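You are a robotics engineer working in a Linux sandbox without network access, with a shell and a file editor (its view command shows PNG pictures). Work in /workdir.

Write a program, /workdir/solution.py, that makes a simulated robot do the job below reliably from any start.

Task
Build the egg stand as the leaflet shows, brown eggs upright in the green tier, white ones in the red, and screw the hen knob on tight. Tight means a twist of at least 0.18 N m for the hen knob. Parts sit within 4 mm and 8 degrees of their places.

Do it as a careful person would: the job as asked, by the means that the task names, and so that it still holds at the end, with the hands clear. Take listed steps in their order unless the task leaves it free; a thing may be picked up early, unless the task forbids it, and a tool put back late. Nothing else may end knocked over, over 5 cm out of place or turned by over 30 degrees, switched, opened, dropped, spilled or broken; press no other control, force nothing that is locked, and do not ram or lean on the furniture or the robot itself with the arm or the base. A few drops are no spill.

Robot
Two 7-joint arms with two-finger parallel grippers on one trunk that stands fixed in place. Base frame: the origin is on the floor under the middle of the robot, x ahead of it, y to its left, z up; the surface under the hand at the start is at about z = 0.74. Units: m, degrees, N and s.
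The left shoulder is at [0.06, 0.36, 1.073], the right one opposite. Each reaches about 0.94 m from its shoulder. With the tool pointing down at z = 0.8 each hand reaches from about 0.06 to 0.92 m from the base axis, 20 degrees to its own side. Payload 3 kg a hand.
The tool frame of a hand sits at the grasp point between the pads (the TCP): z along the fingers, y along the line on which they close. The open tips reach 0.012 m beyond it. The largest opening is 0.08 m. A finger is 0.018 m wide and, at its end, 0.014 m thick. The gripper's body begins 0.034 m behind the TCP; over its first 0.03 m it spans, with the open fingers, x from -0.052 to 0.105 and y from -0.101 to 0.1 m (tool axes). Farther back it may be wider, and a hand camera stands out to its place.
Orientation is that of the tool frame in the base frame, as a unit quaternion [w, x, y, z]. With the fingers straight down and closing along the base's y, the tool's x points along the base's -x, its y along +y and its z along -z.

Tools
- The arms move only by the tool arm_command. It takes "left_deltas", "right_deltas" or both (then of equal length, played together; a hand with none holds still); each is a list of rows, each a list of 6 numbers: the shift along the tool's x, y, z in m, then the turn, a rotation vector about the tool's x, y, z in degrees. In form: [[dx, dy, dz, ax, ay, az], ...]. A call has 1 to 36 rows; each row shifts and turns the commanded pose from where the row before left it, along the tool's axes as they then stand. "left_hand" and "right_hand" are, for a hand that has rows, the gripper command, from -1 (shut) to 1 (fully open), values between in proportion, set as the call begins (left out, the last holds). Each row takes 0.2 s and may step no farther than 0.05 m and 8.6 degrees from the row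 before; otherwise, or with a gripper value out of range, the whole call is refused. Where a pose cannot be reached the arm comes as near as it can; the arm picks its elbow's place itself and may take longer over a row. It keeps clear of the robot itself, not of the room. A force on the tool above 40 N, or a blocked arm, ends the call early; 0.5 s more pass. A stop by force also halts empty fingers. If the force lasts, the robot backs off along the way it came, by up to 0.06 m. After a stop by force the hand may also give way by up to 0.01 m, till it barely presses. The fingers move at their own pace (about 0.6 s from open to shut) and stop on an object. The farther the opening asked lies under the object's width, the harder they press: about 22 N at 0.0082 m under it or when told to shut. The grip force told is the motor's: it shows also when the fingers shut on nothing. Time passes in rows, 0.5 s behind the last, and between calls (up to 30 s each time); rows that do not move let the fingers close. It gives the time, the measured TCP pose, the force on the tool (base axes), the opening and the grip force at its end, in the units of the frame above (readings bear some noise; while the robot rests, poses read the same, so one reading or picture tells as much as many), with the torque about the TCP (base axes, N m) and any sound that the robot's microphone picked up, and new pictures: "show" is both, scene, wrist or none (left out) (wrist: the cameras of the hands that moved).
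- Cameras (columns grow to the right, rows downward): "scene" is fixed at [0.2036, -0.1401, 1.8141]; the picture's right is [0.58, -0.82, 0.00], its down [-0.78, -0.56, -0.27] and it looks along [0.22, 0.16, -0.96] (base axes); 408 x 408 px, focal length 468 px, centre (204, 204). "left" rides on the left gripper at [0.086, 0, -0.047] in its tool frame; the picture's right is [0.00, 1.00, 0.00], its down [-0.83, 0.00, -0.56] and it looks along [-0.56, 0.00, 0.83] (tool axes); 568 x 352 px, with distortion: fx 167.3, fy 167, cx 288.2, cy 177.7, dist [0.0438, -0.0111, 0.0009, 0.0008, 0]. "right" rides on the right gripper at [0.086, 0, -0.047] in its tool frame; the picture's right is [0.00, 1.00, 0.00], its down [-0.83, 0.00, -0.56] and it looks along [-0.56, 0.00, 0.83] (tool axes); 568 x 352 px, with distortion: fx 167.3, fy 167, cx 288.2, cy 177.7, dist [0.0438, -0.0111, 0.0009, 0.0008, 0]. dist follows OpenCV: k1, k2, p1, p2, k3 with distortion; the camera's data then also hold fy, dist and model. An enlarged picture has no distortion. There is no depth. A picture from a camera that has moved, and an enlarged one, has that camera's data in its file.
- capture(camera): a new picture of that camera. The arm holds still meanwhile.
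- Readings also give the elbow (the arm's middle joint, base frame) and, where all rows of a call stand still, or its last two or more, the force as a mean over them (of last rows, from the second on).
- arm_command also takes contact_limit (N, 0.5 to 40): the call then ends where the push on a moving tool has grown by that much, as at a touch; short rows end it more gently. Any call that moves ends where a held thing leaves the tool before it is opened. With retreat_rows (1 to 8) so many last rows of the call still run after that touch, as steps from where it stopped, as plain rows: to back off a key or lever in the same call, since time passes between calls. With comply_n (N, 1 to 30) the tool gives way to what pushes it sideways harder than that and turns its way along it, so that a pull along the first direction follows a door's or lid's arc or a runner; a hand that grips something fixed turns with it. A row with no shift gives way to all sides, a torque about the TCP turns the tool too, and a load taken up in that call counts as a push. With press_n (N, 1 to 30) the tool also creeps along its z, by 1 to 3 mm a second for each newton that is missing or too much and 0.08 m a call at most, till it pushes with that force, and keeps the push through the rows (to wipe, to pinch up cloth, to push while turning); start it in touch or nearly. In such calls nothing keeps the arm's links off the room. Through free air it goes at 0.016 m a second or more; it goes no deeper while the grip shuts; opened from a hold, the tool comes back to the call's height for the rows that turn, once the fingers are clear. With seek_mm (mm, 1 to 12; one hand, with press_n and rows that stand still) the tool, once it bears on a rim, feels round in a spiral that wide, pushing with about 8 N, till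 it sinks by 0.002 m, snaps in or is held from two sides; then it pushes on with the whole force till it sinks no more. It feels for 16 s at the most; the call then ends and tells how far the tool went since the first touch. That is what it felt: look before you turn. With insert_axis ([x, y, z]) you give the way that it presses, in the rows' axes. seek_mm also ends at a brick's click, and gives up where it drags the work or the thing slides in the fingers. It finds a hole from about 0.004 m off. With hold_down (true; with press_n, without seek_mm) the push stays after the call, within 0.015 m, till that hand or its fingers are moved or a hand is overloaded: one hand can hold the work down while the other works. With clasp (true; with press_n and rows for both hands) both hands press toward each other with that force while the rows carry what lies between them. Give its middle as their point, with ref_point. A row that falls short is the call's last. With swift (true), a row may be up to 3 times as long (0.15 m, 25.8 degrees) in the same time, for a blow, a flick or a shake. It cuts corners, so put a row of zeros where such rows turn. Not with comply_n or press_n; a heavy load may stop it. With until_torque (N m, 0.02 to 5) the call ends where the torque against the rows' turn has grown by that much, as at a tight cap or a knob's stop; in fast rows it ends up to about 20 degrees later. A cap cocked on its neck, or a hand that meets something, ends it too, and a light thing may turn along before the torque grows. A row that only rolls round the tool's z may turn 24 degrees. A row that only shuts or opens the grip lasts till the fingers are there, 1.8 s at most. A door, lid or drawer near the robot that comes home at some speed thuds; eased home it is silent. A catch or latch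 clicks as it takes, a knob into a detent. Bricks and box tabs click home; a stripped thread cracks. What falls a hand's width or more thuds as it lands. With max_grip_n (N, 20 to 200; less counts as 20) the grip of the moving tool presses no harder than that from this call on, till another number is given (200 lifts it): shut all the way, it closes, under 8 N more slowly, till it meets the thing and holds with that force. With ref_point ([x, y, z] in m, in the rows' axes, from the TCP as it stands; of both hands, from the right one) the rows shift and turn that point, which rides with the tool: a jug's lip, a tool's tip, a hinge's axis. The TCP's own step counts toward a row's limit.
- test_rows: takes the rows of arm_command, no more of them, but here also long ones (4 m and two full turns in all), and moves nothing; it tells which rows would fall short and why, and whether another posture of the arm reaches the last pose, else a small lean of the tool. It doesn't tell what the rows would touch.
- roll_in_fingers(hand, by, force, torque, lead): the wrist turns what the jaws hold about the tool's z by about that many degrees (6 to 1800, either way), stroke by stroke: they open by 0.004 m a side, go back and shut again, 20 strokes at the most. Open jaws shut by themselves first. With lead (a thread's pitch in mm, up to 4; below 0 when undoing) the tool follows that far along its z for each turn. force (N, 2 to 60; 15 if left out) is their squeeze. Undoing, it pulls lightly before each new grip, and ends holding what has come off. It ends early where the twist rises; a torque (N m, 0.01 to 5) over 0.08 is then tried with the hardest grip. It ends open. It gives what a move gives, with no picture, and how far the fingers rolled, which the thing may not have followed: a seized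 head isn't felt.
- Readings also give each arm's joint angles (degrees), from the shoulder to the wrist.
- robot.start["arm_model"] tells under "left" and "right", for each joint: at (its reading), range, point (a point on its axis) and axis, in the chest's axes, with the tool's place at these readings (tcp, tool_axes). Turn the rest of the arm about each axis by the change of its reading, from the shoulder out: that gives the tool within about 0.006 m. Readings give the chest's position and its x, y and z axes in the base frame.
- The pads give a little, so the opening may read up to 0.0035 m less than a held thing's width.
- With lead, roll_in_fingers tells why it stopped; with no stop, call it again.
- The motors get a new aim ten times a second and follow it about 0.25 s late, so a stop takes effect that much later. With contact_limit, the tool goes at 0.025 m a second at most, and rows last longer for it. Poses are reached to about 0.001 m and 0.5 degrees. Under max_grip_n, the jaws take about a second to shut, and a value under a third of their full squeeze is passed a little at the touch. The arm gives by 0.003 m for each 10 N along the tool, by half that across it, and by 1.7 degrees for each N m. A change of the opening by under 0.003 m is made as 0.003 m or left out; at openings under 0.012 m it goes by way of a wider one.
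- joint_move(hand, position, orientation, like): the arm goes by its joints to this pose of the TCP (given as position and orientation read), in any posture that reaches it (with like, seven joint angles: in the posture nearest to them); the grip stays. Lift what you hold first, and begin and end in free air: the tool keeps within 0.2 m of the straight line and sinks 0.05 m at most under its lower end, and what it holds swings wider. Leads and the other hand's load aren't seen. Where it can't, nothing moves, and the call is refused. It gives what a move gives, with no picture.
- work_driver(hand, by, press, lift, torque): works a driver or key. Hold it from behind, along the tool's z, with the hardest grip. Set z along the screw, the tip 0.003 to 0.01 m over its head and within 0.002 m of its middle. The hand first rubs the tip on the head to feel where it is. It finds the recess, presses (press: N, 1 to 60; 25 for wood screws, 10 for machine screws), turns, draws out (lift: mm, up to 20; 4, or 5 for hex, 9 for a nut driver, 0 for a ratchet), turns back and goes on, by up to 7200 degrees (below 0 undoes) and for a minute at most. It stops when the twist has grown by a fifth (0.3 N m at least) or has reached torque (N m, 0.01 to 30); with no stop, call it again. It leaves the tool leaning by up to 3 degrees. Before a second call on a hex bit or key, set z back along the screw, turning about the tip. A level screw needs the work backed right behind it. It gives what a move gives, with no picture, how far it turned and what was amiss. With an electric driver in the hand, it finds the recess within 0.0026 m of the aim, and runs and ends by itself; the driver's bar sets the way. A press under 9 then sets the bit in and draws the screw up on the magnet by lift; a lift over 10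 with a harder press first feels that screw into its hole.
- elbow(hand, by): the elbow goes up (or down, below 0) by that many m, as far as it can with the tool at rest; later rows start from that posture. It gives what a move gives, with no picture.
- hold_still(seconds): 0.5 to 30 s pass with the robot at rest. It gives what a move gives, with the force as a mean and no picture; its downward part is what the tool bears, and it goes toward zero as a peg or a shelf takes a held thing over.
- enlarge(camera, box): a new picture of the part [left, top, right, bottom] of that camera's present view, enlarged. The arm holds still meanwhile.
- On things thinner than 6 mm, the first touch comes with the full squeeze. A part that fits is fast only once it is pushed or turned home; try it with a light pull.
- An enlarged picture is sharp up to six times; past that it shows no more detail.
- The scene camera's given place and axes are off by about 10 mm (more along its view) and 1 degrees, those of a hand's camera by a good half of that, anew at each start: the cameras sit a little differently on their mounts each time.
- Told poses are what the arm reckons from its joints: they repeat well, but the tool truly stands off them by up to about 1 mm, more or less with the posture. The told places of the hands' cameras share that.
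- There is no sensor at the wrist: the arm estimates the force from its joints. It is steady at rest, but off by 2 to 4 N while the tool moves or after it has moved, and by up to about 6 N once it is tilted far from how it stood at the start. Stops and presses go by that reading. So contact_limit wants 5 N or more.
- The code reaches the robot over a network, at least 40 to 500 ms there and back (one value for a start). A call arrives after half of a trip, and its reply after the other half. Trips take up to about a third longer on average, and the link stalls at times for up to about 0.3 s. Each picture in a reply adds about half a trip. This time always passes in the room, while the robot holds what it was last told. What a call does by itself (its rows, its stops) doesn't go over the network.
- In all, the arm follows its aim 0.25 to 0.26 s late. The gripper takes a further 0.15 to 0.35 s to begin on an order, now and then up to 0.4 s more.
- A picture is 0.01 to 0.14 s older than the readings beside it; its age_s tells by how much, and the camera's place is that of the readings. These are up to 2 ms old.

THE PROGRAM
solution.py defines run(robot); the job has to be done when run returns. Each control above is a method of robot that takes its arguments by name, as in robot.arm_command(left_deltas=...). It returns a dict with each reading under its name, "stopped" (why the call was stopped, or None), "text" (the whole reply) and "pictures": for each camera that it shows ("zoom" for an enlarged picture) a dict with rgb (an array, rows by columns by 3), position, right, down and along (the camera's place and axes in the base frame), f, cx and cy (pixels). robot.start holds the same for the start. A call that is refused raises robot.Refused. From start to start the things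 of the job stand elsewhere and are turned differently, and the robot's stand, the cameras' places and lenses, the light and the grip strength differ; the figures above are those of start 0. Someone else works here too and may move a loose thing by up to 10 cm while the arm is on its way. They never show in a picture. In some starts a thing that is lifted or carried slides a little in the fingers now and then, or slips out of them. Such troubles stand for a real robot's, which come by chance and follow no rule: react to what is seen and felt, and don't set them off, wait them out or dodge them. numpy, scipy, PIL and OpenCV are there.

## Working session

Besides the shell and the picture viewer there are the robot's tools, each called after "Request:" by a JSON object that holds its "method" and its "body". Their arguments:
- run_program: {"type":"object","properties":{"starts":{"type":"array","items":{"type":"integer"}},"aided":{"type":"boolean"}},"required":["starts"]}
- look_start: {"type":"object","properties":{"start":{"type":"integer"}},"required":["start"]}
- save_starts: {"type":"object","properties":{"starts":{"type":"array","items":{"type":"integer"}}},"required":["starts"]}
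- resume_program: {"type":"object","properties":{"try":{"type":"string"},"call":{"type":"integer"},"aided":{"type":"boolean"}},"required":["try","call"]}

Start 0 reads:
clock: 0.0
left_position: [0.6506, 0.2425, 1.051]
left_orientation: [0.0, 0.0, 1.0, 0.0]
left_wrist_force: [0.0, 0.0, 0.0]
left_ft_torque: [0.0, 0.0, 0.0]
left_gripper_width: 0.0799
left_grip_force: 0.0
left_joint angles: [6.7, 10.3, 4.8, 108.3, -1.0, 61.4, 11.9]
left_elbow: [0.1957, 0.3369, 1.3691]
right_position: [0.5367, -0.282, 1.0434]
right_orientation: [0.0, 0.0, 1.0, 0.0]
right_wrist_force: [0.0, 0.0, 0.0]
right_ft_torque: [0.0, 0.0, 0.0]
right_gripper_width: 0.0799
right_grip_force: 0.1
right_joint angles: [4.5, -9.2, 4.6, 133.4, 0.9, 55.8, 8.6]
right_elbow: [0.0902, -0.3512, 1.398]
chest position: [0.0001, -0.0002, 1.073]
chest axes: [[1.0, 0.0, 0.0], [0.0, 1.0, 0.0], [0.0, 0.0, 1.0]]
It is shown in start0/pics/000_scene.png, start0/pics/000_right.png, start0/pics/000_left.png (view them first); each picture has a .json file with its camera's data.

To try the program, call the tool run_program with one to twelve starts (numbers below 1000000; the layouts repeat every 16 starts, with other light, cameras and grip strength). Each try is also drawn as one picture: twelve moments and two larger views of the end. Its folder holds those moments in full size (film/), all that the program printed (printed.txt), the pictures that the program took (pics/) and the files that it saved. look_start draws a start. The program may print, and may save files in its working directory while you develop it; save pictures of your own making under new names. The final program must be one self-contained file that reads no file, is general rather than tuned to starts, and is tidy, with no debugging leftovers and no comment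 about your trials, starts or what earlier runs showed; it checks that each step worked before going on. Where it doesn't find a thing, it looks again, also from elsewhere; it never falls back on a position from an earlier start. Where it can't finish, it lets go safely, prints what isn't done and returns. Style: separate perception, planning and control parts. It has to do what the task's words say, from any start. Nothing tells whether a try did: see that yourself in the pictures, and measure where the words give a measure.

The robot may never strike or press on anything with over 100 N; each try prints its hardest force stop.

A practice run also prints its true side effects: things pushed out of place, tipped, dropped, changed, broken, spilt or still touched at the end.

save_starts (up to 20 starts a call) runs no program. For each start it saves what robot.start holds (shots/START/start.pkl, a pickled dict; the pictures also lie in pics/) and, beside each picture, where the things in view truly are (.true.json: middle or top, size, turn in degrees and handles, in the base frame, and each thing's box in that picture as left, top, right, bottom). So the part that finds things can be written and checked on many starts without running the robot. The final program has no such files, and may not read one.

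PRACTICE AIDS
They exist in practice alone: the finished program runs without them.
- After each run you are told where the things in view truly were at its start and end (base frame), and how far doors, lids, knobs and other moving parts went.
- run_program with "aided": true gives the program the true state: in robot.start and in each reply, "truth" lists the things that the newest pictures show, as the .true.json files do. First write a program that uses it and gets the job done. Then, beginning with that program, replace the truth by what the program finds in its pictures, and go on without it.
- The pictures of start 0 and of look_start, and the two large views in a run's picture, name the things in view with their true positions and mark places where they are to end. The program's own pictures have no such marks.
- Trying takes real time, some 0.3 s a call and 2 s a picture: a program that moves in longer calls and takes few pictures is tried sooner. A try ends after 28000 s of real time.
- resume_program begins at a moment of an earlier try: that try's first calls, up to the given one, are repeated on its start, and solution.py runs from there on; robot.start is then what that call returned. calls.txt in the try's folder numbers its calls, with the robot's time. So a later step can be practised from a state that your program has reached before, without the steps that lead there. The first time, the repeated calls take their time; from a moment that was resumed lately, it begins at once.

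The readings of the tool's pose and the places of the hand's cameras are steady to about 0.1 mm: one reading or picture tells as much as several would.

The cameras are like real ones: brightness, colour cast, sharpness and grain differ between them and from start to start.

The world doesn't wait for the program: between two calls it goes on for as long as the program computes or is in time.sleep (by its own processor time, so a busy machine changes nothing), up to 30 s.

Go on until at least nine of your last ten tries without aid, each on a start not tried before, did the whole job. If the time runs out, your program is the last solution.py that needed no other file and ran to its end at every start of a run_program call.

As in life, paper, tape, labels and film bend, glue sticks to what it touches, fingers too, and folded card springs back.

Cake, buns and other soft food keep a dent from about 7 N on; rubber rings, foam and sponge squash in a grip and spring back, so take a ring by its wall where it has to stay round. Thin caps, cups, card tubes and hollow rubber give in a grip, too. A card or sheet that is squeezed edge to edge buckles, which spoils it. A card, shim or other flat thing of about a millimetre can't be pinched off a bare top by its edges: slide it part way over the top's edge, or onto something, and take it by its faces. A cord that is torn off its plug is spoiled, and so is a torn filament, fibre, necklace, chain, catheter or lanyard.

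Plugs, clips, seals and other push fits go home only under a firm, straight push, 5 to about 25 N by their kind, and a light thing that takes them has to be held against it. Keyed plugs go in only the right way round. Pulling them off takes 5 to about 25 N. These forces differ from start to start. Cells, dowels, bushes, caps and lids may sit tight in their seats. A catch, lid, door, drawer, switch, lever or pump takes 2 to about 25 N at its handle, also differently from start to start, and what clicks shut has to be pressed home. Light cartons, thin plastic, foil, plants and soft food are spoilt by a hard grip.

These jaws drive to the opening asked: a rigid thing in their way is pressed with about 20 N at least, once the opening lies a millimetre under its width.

```bash
cd /workdir; ls -laR . | head -50; cat start0/pics/*.json; nproc; free -g; python3 -V; python3 -c "import cv2, scipy, numpy; print(cv2.__version__, scipy.__version__, numpy.__version__)"
```

```text
.:
total 16
drwxr-xr-x  4 agent agent 4096 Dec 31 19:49 .
drwxr-xr-x 22 root  root  4096 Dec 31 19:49 ..
drwxr-xr-x  2 agent agent 4096 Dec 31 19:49 pics
drwxr-xr-x  3 agent agent 4096 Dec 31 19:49 start0

./pics:
total 8
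drwxr-xr-x 2 agent agent 4096 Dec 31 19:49 .
drwxr-xr-x 4 agent agent 4096 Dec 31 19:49 ..

./start0:
total 12
drwxr-xr-x 3 agent agent 4096 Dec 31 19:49 .
drwxr-xr-x 4 agent agent 4096 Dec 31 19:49 ..
drwxr-xr-x 2 agent agent 4096 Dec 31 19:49 pics

./start0/pics:
total 868
drwxr-xr-x 2 agent agent   4096 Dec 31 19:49 .
drwxr-xr-x 3 agent agent   4096 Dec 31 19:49 ..
-rw-r--r-- 1 agent agent    272 Jan  1  1970 000_left.json
-rw-r--r-- 1 agent agent 285983 Jan  1  1970 000_left.png
-rw-r--r-- 1 agent agent    270 Jan  1  1970 000_right.json
-rw-r--r-- 1 agent agent 301061 Jan  1  1970 000_right.png
-rw-r--r-- 1 agent agent    198 Jan  1  1970 000_scene.json
-rw-r--r-- 1 agent agent 276331 Jan  1  1970 000_scene.png
{"position": [0.5658, 0.242, 1.0984], "right": [0.0001, 1.0, 0.0008], "down": [0.8269, -0.0005, 0.5623], "along": [0.5623, 0.0007, -0.8269], "f": 167.3, "cx": 288.2, "cy": 177.7, "fy": 167.0, "dist": [0.0438, -0.0111, 0.0009, 0.0008, 0], "model": "radial", "age_s": 0.033}{"position": [0.4512, -0.282, 1.091], "right": [0.0007, 1.0, 0.0004], "down": [0.8265, -0.0007, 0.5629], "along": [0.5629, -0.0, -0.8265], "f": 167.3, "cx": 288.2, "cy": 177.7, "fy": 167.0, "dist": [0.0438, -0.0111, 0.0009, 0.0008, 0], "model": "radial", "age_s": 0.037}{"position": [0.2036, -0.1401, 1.8141], "right": [0.5786, -0.8156, 0.0], "down": [-0.7845, -0.5566, -0.2734], "along": [0.223, 0.1582, -0.9619], "f": 468.0, "cx": 204.0, "cy": 204.0, "age_s": 0.068}2
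               total        used        free      shared  buff/cache   available
Mem:               3           0           3           0           0           3
Swap:              0           0           0
Python 3.13.15
4.12.0 1.16.1 2.3.5
```

View /workdir/start0/pics/000_scene.png

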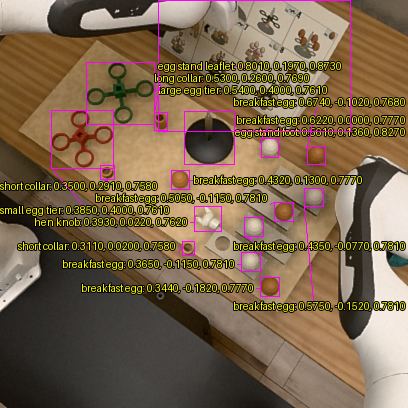

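View /workdir/start0/pics/000_left.png

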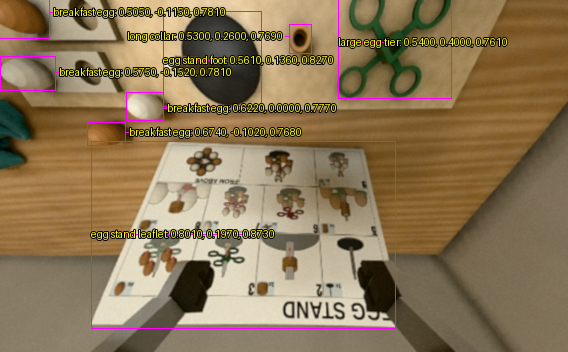

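View /workdir/start0/pics/000_right.png

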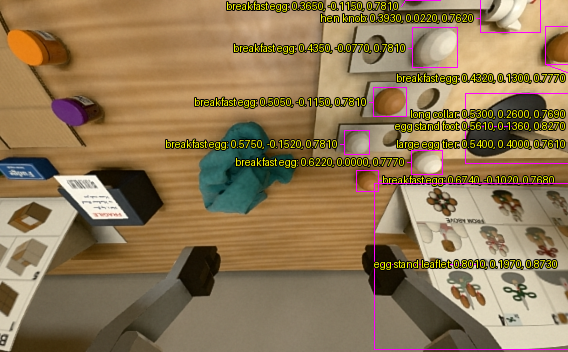

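Request:
{"method": "save_starts", "body": {"starts": [0,1,2,3,4,5,6,7,8,9,10,11,12,13,14,15]}}

```text
shots/0: start.pkl, pics/000_scene.true.json, pics/000_right.true.json, pics/000_left.true.json
shots/1: start.pkl, pics/000_scene.true.json, pics/000_right.true.json, pics/000_left.true.json
shots/2: start.pkl, pics/000_scene.true.json, pics/000_right.true.json, pics/000_left.true.json
shots/3: start.pkl, pics/000_scene.true.json, pics/000_right.true.json, pics/000_left.true.json
shots/4: start.pkl, pics/000_scene.true.json, pics/000_right.true.json, pics/000_left.true.json
shots/5: start.pkl, pics/000_scene.true.json, pics/000_right.true.json, pics/000_left.true.json
shots/6: start.pkl, pics/000_scene.true.json, pics/000_right.true.json, pics/000_left.true.json
shots/7: start.pkl, pics/000_scene.true.json, pics/000_right.true.json, pics/000_left.true.json
shots/8: start.pkl, pics/000_scene.true.json, pics/000_right.true.json, pics/000_left.true.json
shots/9: start.pkl, pics/000_scene.true.json, pics/000_right.true.json, pics/000_left.true.json
shots/10: start.pkl, pics/000_scene.true.json, pics/000_right.true.json, pics/000_left.true.json
shots/11: start.pkl, pics/000_scene.true.json, pics/000_right.true.json, pics/000_left.true.json
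shots/12: start.pkl, pics/000_scene.true.json, pics/000_right.true.json, pics/000_left.true.json
shots/13: start.pkl, pics/000_scene.true.json, pics/000_right.true.json, pics/000_left.true.json
shots/14: start.pkl, pics/000_scene.true.json, pics/000_right.true.json, pics/000_left.true.json
shots/15: start.pkl, pics/000_scene.true.json, pics/000_right.true.json, pics/000_left.true.json
```

Request:
{"method": "look_start", "body": {"start": 1}}

```text
clock: 0.0
left_position: [0.4809, 0.2492, 1.0286]
left_orientation: [0.0, 0.0, 1.0, 0.0]
left_wrist_force: [0.0, 0.0, 0.0]
left_ft_torque: [0.0, 0.0, 0.0]
left_gripper_width: 0.08
left_grip_force: 0.1
left_joint angles: [6.9, -16.5, 7.7, 143.1, 2.7, 53.2, 12.6]
left_elbow: [0.0471, 0.3501, 1.399]
right_position: [0.5639, -0.214, 1.0989]
right_orientation: [0.0, 0.0, 1.0, 0.0]
right_wrist_force: [0.0, 0.0, 0.0]
right_ft_torque: [0.0, 0.0, 0.0]
right_gripper_width: 0.08
right_grip_force: 0.0
right_joint angles: [11.0, -5.1, 5.0, 120.3, 0.5, 64.8, 15.8]
right_elbow: [0.112, -0.3432, 1.3948]
chest position: [-0.0001, 0.0, 1.0729]
chest axes: [[1.0, 0.0, 0.0], [0.0, 1.0, 0.0], [0.0, 0.0, 1.0]]
pictures: runs/002_start1/pics/000_scene.png, runs/002_start1/pics/000_right.png, runs/002_start1/pics/000_left.png
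```

```bash
cd /workdir; ls . shots/0 shots/0/pics runs/*; cat shots/0/pics/000_scene.true.json; echo; python3 -c "
import pickle
d=pickle.load(open('shots/0/start.pkl','rb'))
for k,v in d.items():
    if k=='pictures':
        for c,p in v.items(): print(c,{a:(b.shape if hasattr(b,'shape') and b.size>20 else b) for a,b in p.items()})
    else: print(k,repr(v))
"
```

```text
.:
pics
runs
shots
start0

runs/002_start1:
pics

shots/0:
pics
start.pkl

shots/0/pics:
000_left.json
000_left.png
000_left.true.json
000_right.json
000_right.png
000_right.true.json
000_scene.json
000_scene.png
000_scene.true.json
{"time_s": 0.0, "things": [{"name": "egg stand foot", "centre": [0.561, 0.136, 0.827], "size": [0.124, 0.124, 0.156], "yaw": -111.0, "tilt": 0, "foot_top_z": [0.749, 0.905], "box": [184, 111, 234, 164]}, {"name": "short collar", "centre": [0.35, 0.291, 0.758], "size": [0.029, 0.029, 0.018], "yaw": 30.0, "tilt": 0, "foot_top_z": [0.749, 0.767], "box": [100, 165, 114, 179]}, {"name": "large egg tier", "centre": [0.54, 0.4, 0.761], "size": [0.175, 0.175, 0.024], "yaw": -45.0, "tilt": 0, "foot_top_z": [0.749, 0.773], "box": [86, 62, 154, 124]}, {"name": "breakfast egg", "centre": [0.432, 0.13, 0.777], "size": [0.043, 0.043, 0.056], "yaw": -3.0, "tilt": 0, "foot_top_z": [0.749, 0.805], "box": [171, 170, 189, 189]}, {"name": "breakfast egg", "centre": [0.344, -0.182, 0.777], "size": [0.043, 0.043, 0.056], "yaw": 35.0, "tilt": 0, "foot_top_z": [0.749, 0.805], "box": [260, 277, 279, 296]}, {"name": "breakfast egg", "centre": [0.505, -0.115, 0.781], "size": [0.043, 0.043, 0.056], "yaw": -90.0, "tilt": 0, "foot_top_z": [0.753, 0.809], "box": [274, 202, 293, 221]}, {"name": "breakfast egg", "centre": [0.674, -0.102, 0.768], "size": [0.043, 0.043, 0.056], "yaw": 100.0, "tilt": 0, "foot_top_z":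 [0.74, 0.796], "box": [307, 146, 325, 164]}, {"name": "long collar", "centre": [0.53, 0.26, 0.769], "size": [0.029, 0.029, 0.04], "yaw": -90.0, "tilt": 0, "foot_top_z": [0.749, 0.789], "box": [154, 112, 167, 130]}, {"name": "small egg tier", "centre": [0.385, 0.4, 0.761], "size": [0.122, 0.122, 0.024], "yaw": -90.0, "tilt": 0, "foot_top_z": [0.749, 0.773], "box": [51, 110, 113, 168]}, {"name": "breakfast egg", "centre": [0.365, -0.115, 0.781], "size": [0.043, 0.043, 0.056], "yaw": -90.0, "tilt": 0, "foot_top_z": [0.753, 0.809], "box": [241, 252, 260, 271]}, {"name": "breakfast egg", "centre": [0.435, -0.077, 0.781], "size": [0.043, 0.043, 0.056], "yaw": -90.0, "tilt": 0, "foot_top_z": [0.753, 0.809], "box": [244, 217, 263, 236]}, {"name": "breakfast egg", "centre": [0.622, 0.0, 0.777], "size": [0.043, 0.043, 0.056], "yaw": 116.0, "tilt": 0, "foot_top_z": [0.749, 0.805], "box": [261, 138, 278, 157]}, {"name": "breakfast egg", "centre": [0.575, -0.152, 0.781], "size": [0.043, 0.043, 0.056], "yaw": -90.0, "tilt": 0, "foot_top_z": [0.753, 0.809], "box": [304, 188, 323, 206]}, {"name": "short collar", "centre": [0.311, 0.02, 0.758], "size": [0.029, 0.029, 0.018], "yaw": 175.0, "tilt": 0, "foot_top_z": [0.749, 0.767], "box": [182, 241, 194, 255]}, {"name": "hen knob", "centre": [0.393, 0.022, 0.762], "size": [0.047, 0.027, 0.059], "yaw": 180.0, "tilt": 89, "foot_top_z": [0.746, 0.778], "box": [194, 206, 221, 231]}, {"name": "egg stand leaflet", "centre": [0.801, 0.197, 0.873], "size": [0.42, 0.193, 0.265], "yaw": -92.0, "tilt": 0, "foot_top_z": [0.74, 1.005], "box": [158, 0, 350, 131]}]}
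stopped None
text 'clock: 0.0\nleft_position: [0.6506, 0.2425, 1.051]\nleft_orientation: [0.0, 0.0, 1.0, 0.0]\nleft_wrist_force: [0.0, 0.0, 0.0]\nleft_ft_torque: [0.0, 0.0, 0.0]\nleft_gripper_width: 0.0799\nleft_grip_force: 0.0\nleft_joint angles: [6.7, 10.3, 4.8, 108.3, -1.0, 61.4, 11.9]\nleft_elbow: [0.1957, 0.3369, 1.3691]\nright_position: [0.5367, -0.282, 1.0434]\nright_orientation: [0.0, 0.0, 1.0, 0.0]\nright_wrist_force: [0.0, 0.0, 0.0]\nright_ft_torque: [0.0, 0.0, 0.0]\nright_gripper_width: 0.0799\nright_grip_force: 0.1\nright_joint angles: [4.5, -9.2, 4.6, 133.4, 0.9, 55.8, 8.6]\nright_elbow: [0.0902, -0.3512, 1.398]\nchest position: [0.0001, -0.0002, 1.073]\nchest axes: [[1.0, 0.0, 0.0], [0.0, 1.0, 0.0], [0.0, 0.0, 1.0]]'
clock 0.0
left_position [0.6506, 0.2425, 1.051]
left_orientation [0.0, 0.0, 1.0, 0.0]
left_wrist_force [0.0, 0.0, 0.0]
left_ft_torque [0.0, 0.0, 0.0]
left_gripper_width 0.0799
left_grip_force 0.0
left_joint angles [6.7, 10.3, 4.8, 108.3, -1.0, 61.4, 11.9]
left_elbow [0.1957, 0.3369, 1.3691]
right_position [0.5367, -0.282, 1.0434]
right_orientation [0.0, 0.0, 1.0, 0.0]
right_wrist_force [0.0, 0.0, 0.0]
right_ft_torque [0.0, 0.0, 0.0]
right_gripper_width 0.0799
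right_grip_force 0.1
right_joint angles [4.5, -9.2, 4.6, 133.4, 0.9, 55.8, 8.6]
right_elbow [0.0902, -0.3512, 1.398]
chest position [0.0001, -0.0002, 1.073]
chest axes [[1.0, 0.0, 0.0], [0.0, 1.0, 0.0], [0.0, 0.0, 1.0]]
scene {'position': array([ 0.2036, -0.1401,  1.8141]), 'right': array([ 0.5786, -0.8156,  0.    ]), 'down': array([-0.7845, -0.5566, -0.2734]), 'along': array([ 0.223 ,  0.1582, -0.9619]), 'f': 468.0, 'cx': 204.0, 'cy': 204.0, 'age_s': 0.068, 'rgb': (408, 408, 3)}
right {'position': array([ 0.4512, -0.282 ,  1.091 ]), 'right': array([7.e-04, 1.e+00, 4.e-04]), 'down': array([ 8.265e-01, -7.000e-04,  5.629e-01]), 'along': array([ 0.5629, -0.    , -0.8265]), 'f': 167.3, 'cx': 288.2, 'cy': 177.7, 'fy': 167.0, 'dist': array([ 0.0438, -0.0111,  0.0009,  0.0008,  0.    ]), 'model': 'radial', 'age_s': 0.037, 'rgb': (352, 568, 3)}
left {'position': array([0.5658, 0.242 , 1.0984]), 'right': array([1.e-04, 1.e+00, 8.e-04]), 'down': array([ 8.269e-01, -5.000e-04,  5.623e-01]), 'along': array([ 5.623e-01,  7.000e-04, -8.269e-01]), 'f': 167.3, 'cx': 288.2, 'cy': 177.7, 'fy': 167.0, 'dist': array([ 0.0438, -0.0111,  0.0009,  0.0008,  0.    ]), 'model': 'radial', 'age_s': 0.033, 'rgb': (352, 568, 3)}
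arm_model {'left': {'at': [6.74, 10.31, 4.8, 108.31, -1.0, 61.44, 11.94], 'range': [[-164.0, 164.0], [-99.0, 99.0], [-164.0, 164.0], [6.0, 174.0], [-164.0, 164.0], [-33.0, 179.0], [-209.0, 119.0]], 'point': [[0.06, 0.36, 0.0], [0.06, 0.36, 0.0], [0.1162, 0.3534, 0.3109], [0.1957, 0.337, 0.2962], [0.5645, 0.2605, 0.1849], [0.5645, 0.2605, 0.1849], [0.6506, 0.2424, 0.0779]], 'axis': [[0.0, 0.0, -1.0], [0.1174, 0.9931, 0.0], [-0.1777, 0.021, -0.9839], [0.1987, 0.9799, -0.015], [-0.8592, 0.1815, 0.4783], [0.2069, 0.9784, 0.0003], [0.0002, -0.0003, 1.0]], 'slides': [False, False, False, False, False, False, False], 'tcp': [0.6506, 0.2424, -0.0221], 'tool_axes': [[-1.0, 0.0, 0.0002], [0.0, 1.0, 0.0003], [-0.0002, 0.0003, -1.0]]}, 'right': {'at': [4.51, -9.23, 4.65, 133.4, 0.9, 55.78, 8.63], 'range': [[-164.0, 164.0], [-99.0, 99.0], [-164.0, 164.0], [6.0, 174.0], [-164.0, 164.0], [-33.0, 179.0], [-209.0, 119.0]], 'point': [[0.06, -0.36, 0.0], [0.06, -0.36, 0.0], [0.0095, -0.364, 0.3119], [0.0898, -0.3509, 0.3251], [0.4496, -0.2953, 0.1775], [0.4496, -0.2953, 0.1775], [0.5366, -0.2821, 0.0706]], 'axis': [[0.0, 0.0, 1.0], [-0.0786, 0.9969, 0.0], [-0.1599, -0.0126, 0.987], [-0.1581, 0.9873, -0.013], [0.8179, 0.1235, -0.562], [-0.1494, 0.9888, -0.0001], [0.0005, 0.0, -1.0]], 'slides': [False, False, False, False, False, False, False], 'tcp': [0.5367, -0.2821, -0.0294], 'tool_axes': [[-1.0, 0.0007, -0.0005], [0.0007, 1.0, 0.0], [0.0005, 0.0, -1.0]]}}
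```

View /workdir/runs/002_start1/pics/000_scene.png

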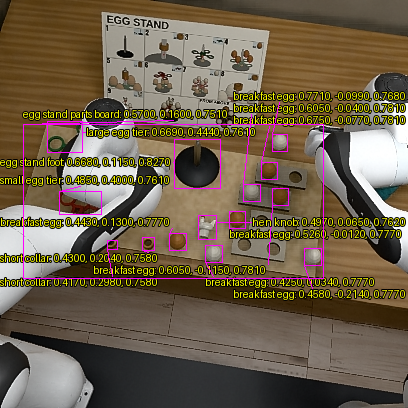

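```bash
cd /workdir; mkdir -p dev; cat > dev/sheet.py <<'E'
import pickle, numpy as np, json
from PIL import Image
ims=[]
for s in range(16):
    d=pickle.load(open(f'shots/{s}/start.pkl','rb'))
    p=d['pictures']['scene']
    print(s,p['position'],p['along'],p['right'],p['f'],p['rgb'].shape,d['left_position'],d['right_position'], d['pictures']['left']['f'],d['pictures']['left']['rgb'].shape, d['chest position'])
    ims.append(p['rgb'])
for k in range(2):
    W=Image.new('RGB',(408*4,408*2))
    for i in range(8):
        W.paste(Image.fromarray(ims[k*8+i]),((i%4)*408,(i//4)*408))
    W.save(f'dev/sheet{k}.png')
for s in range(16):
    T={}
    for c in ['scene','left','right']:
        for t in json.load(open(f'shots/{s}/pics/000_{c}.true.json'))['things']:
            T[(t['name'],tuple(t['centre']))]=t
    print('---',s)
    for k in sorted(T):
        t=T[k]
        if t['name']=='breakfast egg': print('  egg',t['centre'],t['size'] if t['size']!=[0.043,0.043,0.056] else '',t['tilt'] or '',end=';')
        else: print('\n ',t['name'],t['centre'],t['size'],t['yaw'],t['tilt'],end='')
    print()
E
python3 dev/sheet.py
```

```text
0 [ 0.2036 -0.1401  1.8141] [ 0.223   0.1582 -0.9619] [ 0.5786 -0.8156  0.    ] 468.0 (408, 408, 3) [0.6506, 0.2425, 1.051] [0.5367, -0.282, 1.0434] 167.3 (352, 568, 3) [0.0001, -0.0002, 1.073]
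1 [0.0213 0.0356 2.1324] [ 0.3533  0.0534 -0.934 ] [ 0.1494 -0.9888  0.    ] 560.5 (408, 408, 3) [0.4809, 0.2492, 1.0286] [0.5639, -0.214, 1.0989] 167.3 (352, 568, 3) [-0.0001, 0.0, 1.0729]
2 [-0.0551  0.7109  1.5263] [ 0.603  -0.4704 -0.6443] [-0.615  -0.7885  0.    ] 460.2 (408, 408, 3) [0.5794, 0.2888, 1.0823] [0.5436, -0.2124, 1.0026] 167.3 (352, 568, 3) [-0.0, 0.0, 1.0728]
3 [-0.0241 -0.2167  1.5283] [ 0.6094  0.4066 -0.6807] [ 0.555  -0.8318  0.    ] 543.1 (408, 408, 3) [0.5104, 0.3434, 1.0859] [0.608, -0.1969, 1.0104] 167.3 (352, 568, 3) [-0.0001, 0.0001, 1.0729]
4 [ 0.2929 -0.6923  1.1951] [ 0.1207  0.9251 -0.36  ] [ 0.9916 -0.1293  0.    ] 385.0 (408, 408, 3) [0.5186, 0.1826, 1.0645] [0.5194, -0.203, 1.1025] 167.3 (352, 568, 3) [0.0002, -0.0001, 1.0728]
5 [ 0.1122 -0.7958  2.2697] [ 0.276   0.4604 -0.8437] [ 0.8577 -0.5142  0.    ] 560.5 (408, 408, 3) [0.5875, 0.1621, 1.0379] [0.5188, -0.265, 0.9968] 167.3 (352, 568, 3) [0.0001, -0.0001, 1.0731]
6 [-0.2077 -1.0588  1.7209] [ 0.5119  0.6887 -0.5134] [ 0.8026 -0.5965  0.    ] 560.5 (408, 408, 3) [0.5648, 0.275, 1.0429] [0.6158, -0.2334, 1.1017] 167.3 (352, 568, 3) [0.0001, -0.0, 1.073]
7 [0.1746 0.6656 1.6767] [ 0.3821 -0.3895 -0.838 ] [-0.7139 -0.7003  0.    ] 472.4 (408, 408, 3) [0.6061, 0.2386, 1.0379] [0.5096, -0.1456, 1.0626] 167.3 (352, 568, 3) [-0.0001, -0.0001, 1.073]
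8 [0.2526 0.1006 1.811 ] [ 0.2163  0.116  -0.9694] [ 0.4726 -0.8813  0.    ] 456.9 (408, 408, 3) [0.3876, 0.3845, 1.0565] [0.4834, -0.0415, 1.0031] 167.3 (352, 568, 3) [0.0, -0.0002, 1.0731]
9 [ 0.0629 -0.3086  1.6775] [ 0.3518  0.4511 -0.8202] [ 0.7886 -0.6149  0.    ] 516.3 (408, 408, 3) [0.5683, 0.251, 1.0292] [0.5664, -0.2395, 1.0163] 167.3 (352, 568, 3) [0.0, -0.0001, 1.0731]
10 [ 0.2372 -0.7606  1.1316] [ 0.3172  0.9122 -0.2594] [ 0.9445 -0.3284  0.    ] 441.1 (408, 408, 3) [0.4799, 0.2176, 1.0413] [0.629, -0.2878, 1.0921] 167.3 (352, 568, 3) [-0.0001, -0.0, 1.0731]
11 [ 0.1068 -0.263   1.6167] [ 0.4962  0.4621 -0.735 ] [ 0.6815 -0.7318  0.    ] 560.5 (408, 408, 3) [0.521, 0.3123, 1.0165] [0.6244, -0.1812, 1.027] 167.3 (352, 568, 3) [-0.0, 0.0, 1.0731]
12 [-0.1105  0.7921  1.4309] [ 0.6598 -0.4726 -0.5842] [-0.5823 -0.813   0.    ] 424.6 (408, 408, 3) [0.4352, 0.3253, 1.0887] [0.6509, -0.0415, 1.0293] 167.3 (352, 568, 3) [0.0, -0.0, 1.0729]
13 [ 0.0977 -1.1156  1.8073] [ 0.2684  0.785  -0.5583] [ 0.9462 -0.3235  0.    ] 560.5 (408, 408, 3) [0.5657, 0.4052, 1.0316] [0.4981, -0.1242, 1.0826] 167.3 (352, 568, 3) [0.0001, -0.0, 1.0729]
14 [ 0.1863 -0.7613  1.2536] [ 0.3009  0.8557 -0.421 ] [ 0.9434 -0.3317  0.    ] 439.5 (408, 408, 3) [0.605, 0.2078, 1.0019] [0.5118, -0.3337, 1.0278] 167.3 (352, 568, 3) [0.0, 0.0001, 1.0728]
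15 [-0.0823 -0.3123  1.3858] [ 0.5977  0.5685 -0.5654] [ 0.6892 -0.7246  0.    ] 485.8 (408, 408, 3) [0.4589, 0.3462, 1.0699] [0.5978, -0.0354, 0.996] 167.3 (352, 568, 3) [-0.0001, -0.0001, 1.0729]
--- 0
  egg [0.344, -0.182, 0.777]  ;  egg [0.365, -0.115, 0.781]  ;  egg [0.432, 0.13, 0.777]  ;  egg [0.435, -0.077, 0.781]  ;  egg [0.505, -0.115, 0.781]  ;  egg [0.575, -0.152, 0.781]  ;  egg [0.622, 0.0, 0.777]  ;  egg [0.674, -0.102, 0.768]  ;
  egg stand foot [0.561, 0.136, 0.827] [0.124, 0.124, 0.156] -111.0 0
  egg stand leaflet [0.801, 0.197, 0.873] [0.42, 0.193, 0.265] -92.0 0
  hen knob [0.393, 0.022, 0.762] [0.047, 0.027, 0.059] 180.0 89
  large egg tier [0.54, 0.4, 0.761] [0.175, 0.175, 0.024] -45.0 0
  long collar [0.53, 0.26, 0.769] [0.029, 0.029, 0.04] -90.0 0
  short collar [0.311, 0.02, 0.758] [0.029, 0.029, 0.018] 175.0 0
  short collar [0.35, 0.291, 0.758] [0.029, 0.029, 0.018] 30.0 0
  small egg tier [0.385, 0.4, 0.761] [0.122, 0.122, 0.024] -90.0 0
--- 1
  egg [0.425, 0.034, 0.777]  ;  egg [0.443, 0.13, 0.777]  ;  egg [0.458, -0.214, 0.777]  ;  egg [0.526, -0.012, 0.777]  ;  egg [0.605, -0.115, 0.781]  ;  egg [0.605, -0.04, 0.781]  ;  egg [0.675, -0.077, 0.781]  ;  egg [0.771, -0.099, 0.768]  ;
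  egg stand foot [0.668, 0.115, 0.827] [0.124, 0.124, 0.156] -43.0 0
  egg stand parts board [0.57, 0.16, 0.751] [0.78, 0.32, 0.023] -90.0 0
  hen knob [0.497, 0.065, 0.762] [0.047, 0.027, 0.059] 87.0 89
  large egg tier [0.669, 0.444, 0.761] [0.175, 0.175, 0.024] 87.0 0
  long collar [0.651, 0.24, 0.769] [0.029, 0.029, 0.04] -68.0 0
  short collar [0.417, 0.298, 0.758] [0.029, 0.029, 0.018] 117.0 0
  short collar [0.43, 0.204, 0.758] [0.029, 0.029, 0.018] -30.0 0
  small egg tier [0.485, 0.4, 0.761] [0.122, 0.122, 0.024] -90.0 0
--- 2
  egg [0.37, 0.104, 0.777]  ;  egg [0.393, -0.154, 0.777]  ;  egg [0.461, 0.082, 0.777]  ;  egg [0.485, -0.103, 0.781]  ;  egg [0.485, -0.028, 0.781]  ;  egg [0.625, -0.103, 0.781]  ;  egg [0.644, 0.085, 0.777]  ;  egg [0.718, -0.076, 0.768]  ;
  egg stand foot [0.56, 0.19, 0.827] [0.124, 0.124, 0.156] -90.0 0
  hen knob [0.558, 0.01, 0.778] [0.047, 0.027, 0.059] -124.0 0
  large egg tier [0.59, 0.45, 0.761] [0.175, 0.175, 0.024] -45.0 0
  long collar [0.649, 0.285, 0.769] [0.029, 0.029, 0.04] 78.0 0
  short collar [0.352, 0.181, 0.755] [0.029, 0.029, 0.018] 12.0 29
  short collar [0.433, 0.322, 0.758] [0.029, 0.029, 0.018] -5.0 0
  small egg tier [0.435, 0.45, 0.761] [0.122, 0.122, 0.024] -90.0 0Traceback (most recent call last):
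  File "/workdir/dev/sheet.py", line 23, in <module>
    else: print('\n ',t['name'],t['centre'],t['size'],t['yaw'],t['tilt'],end='')
                                            ~^^^^^^^^
KeyError: 'size'
```

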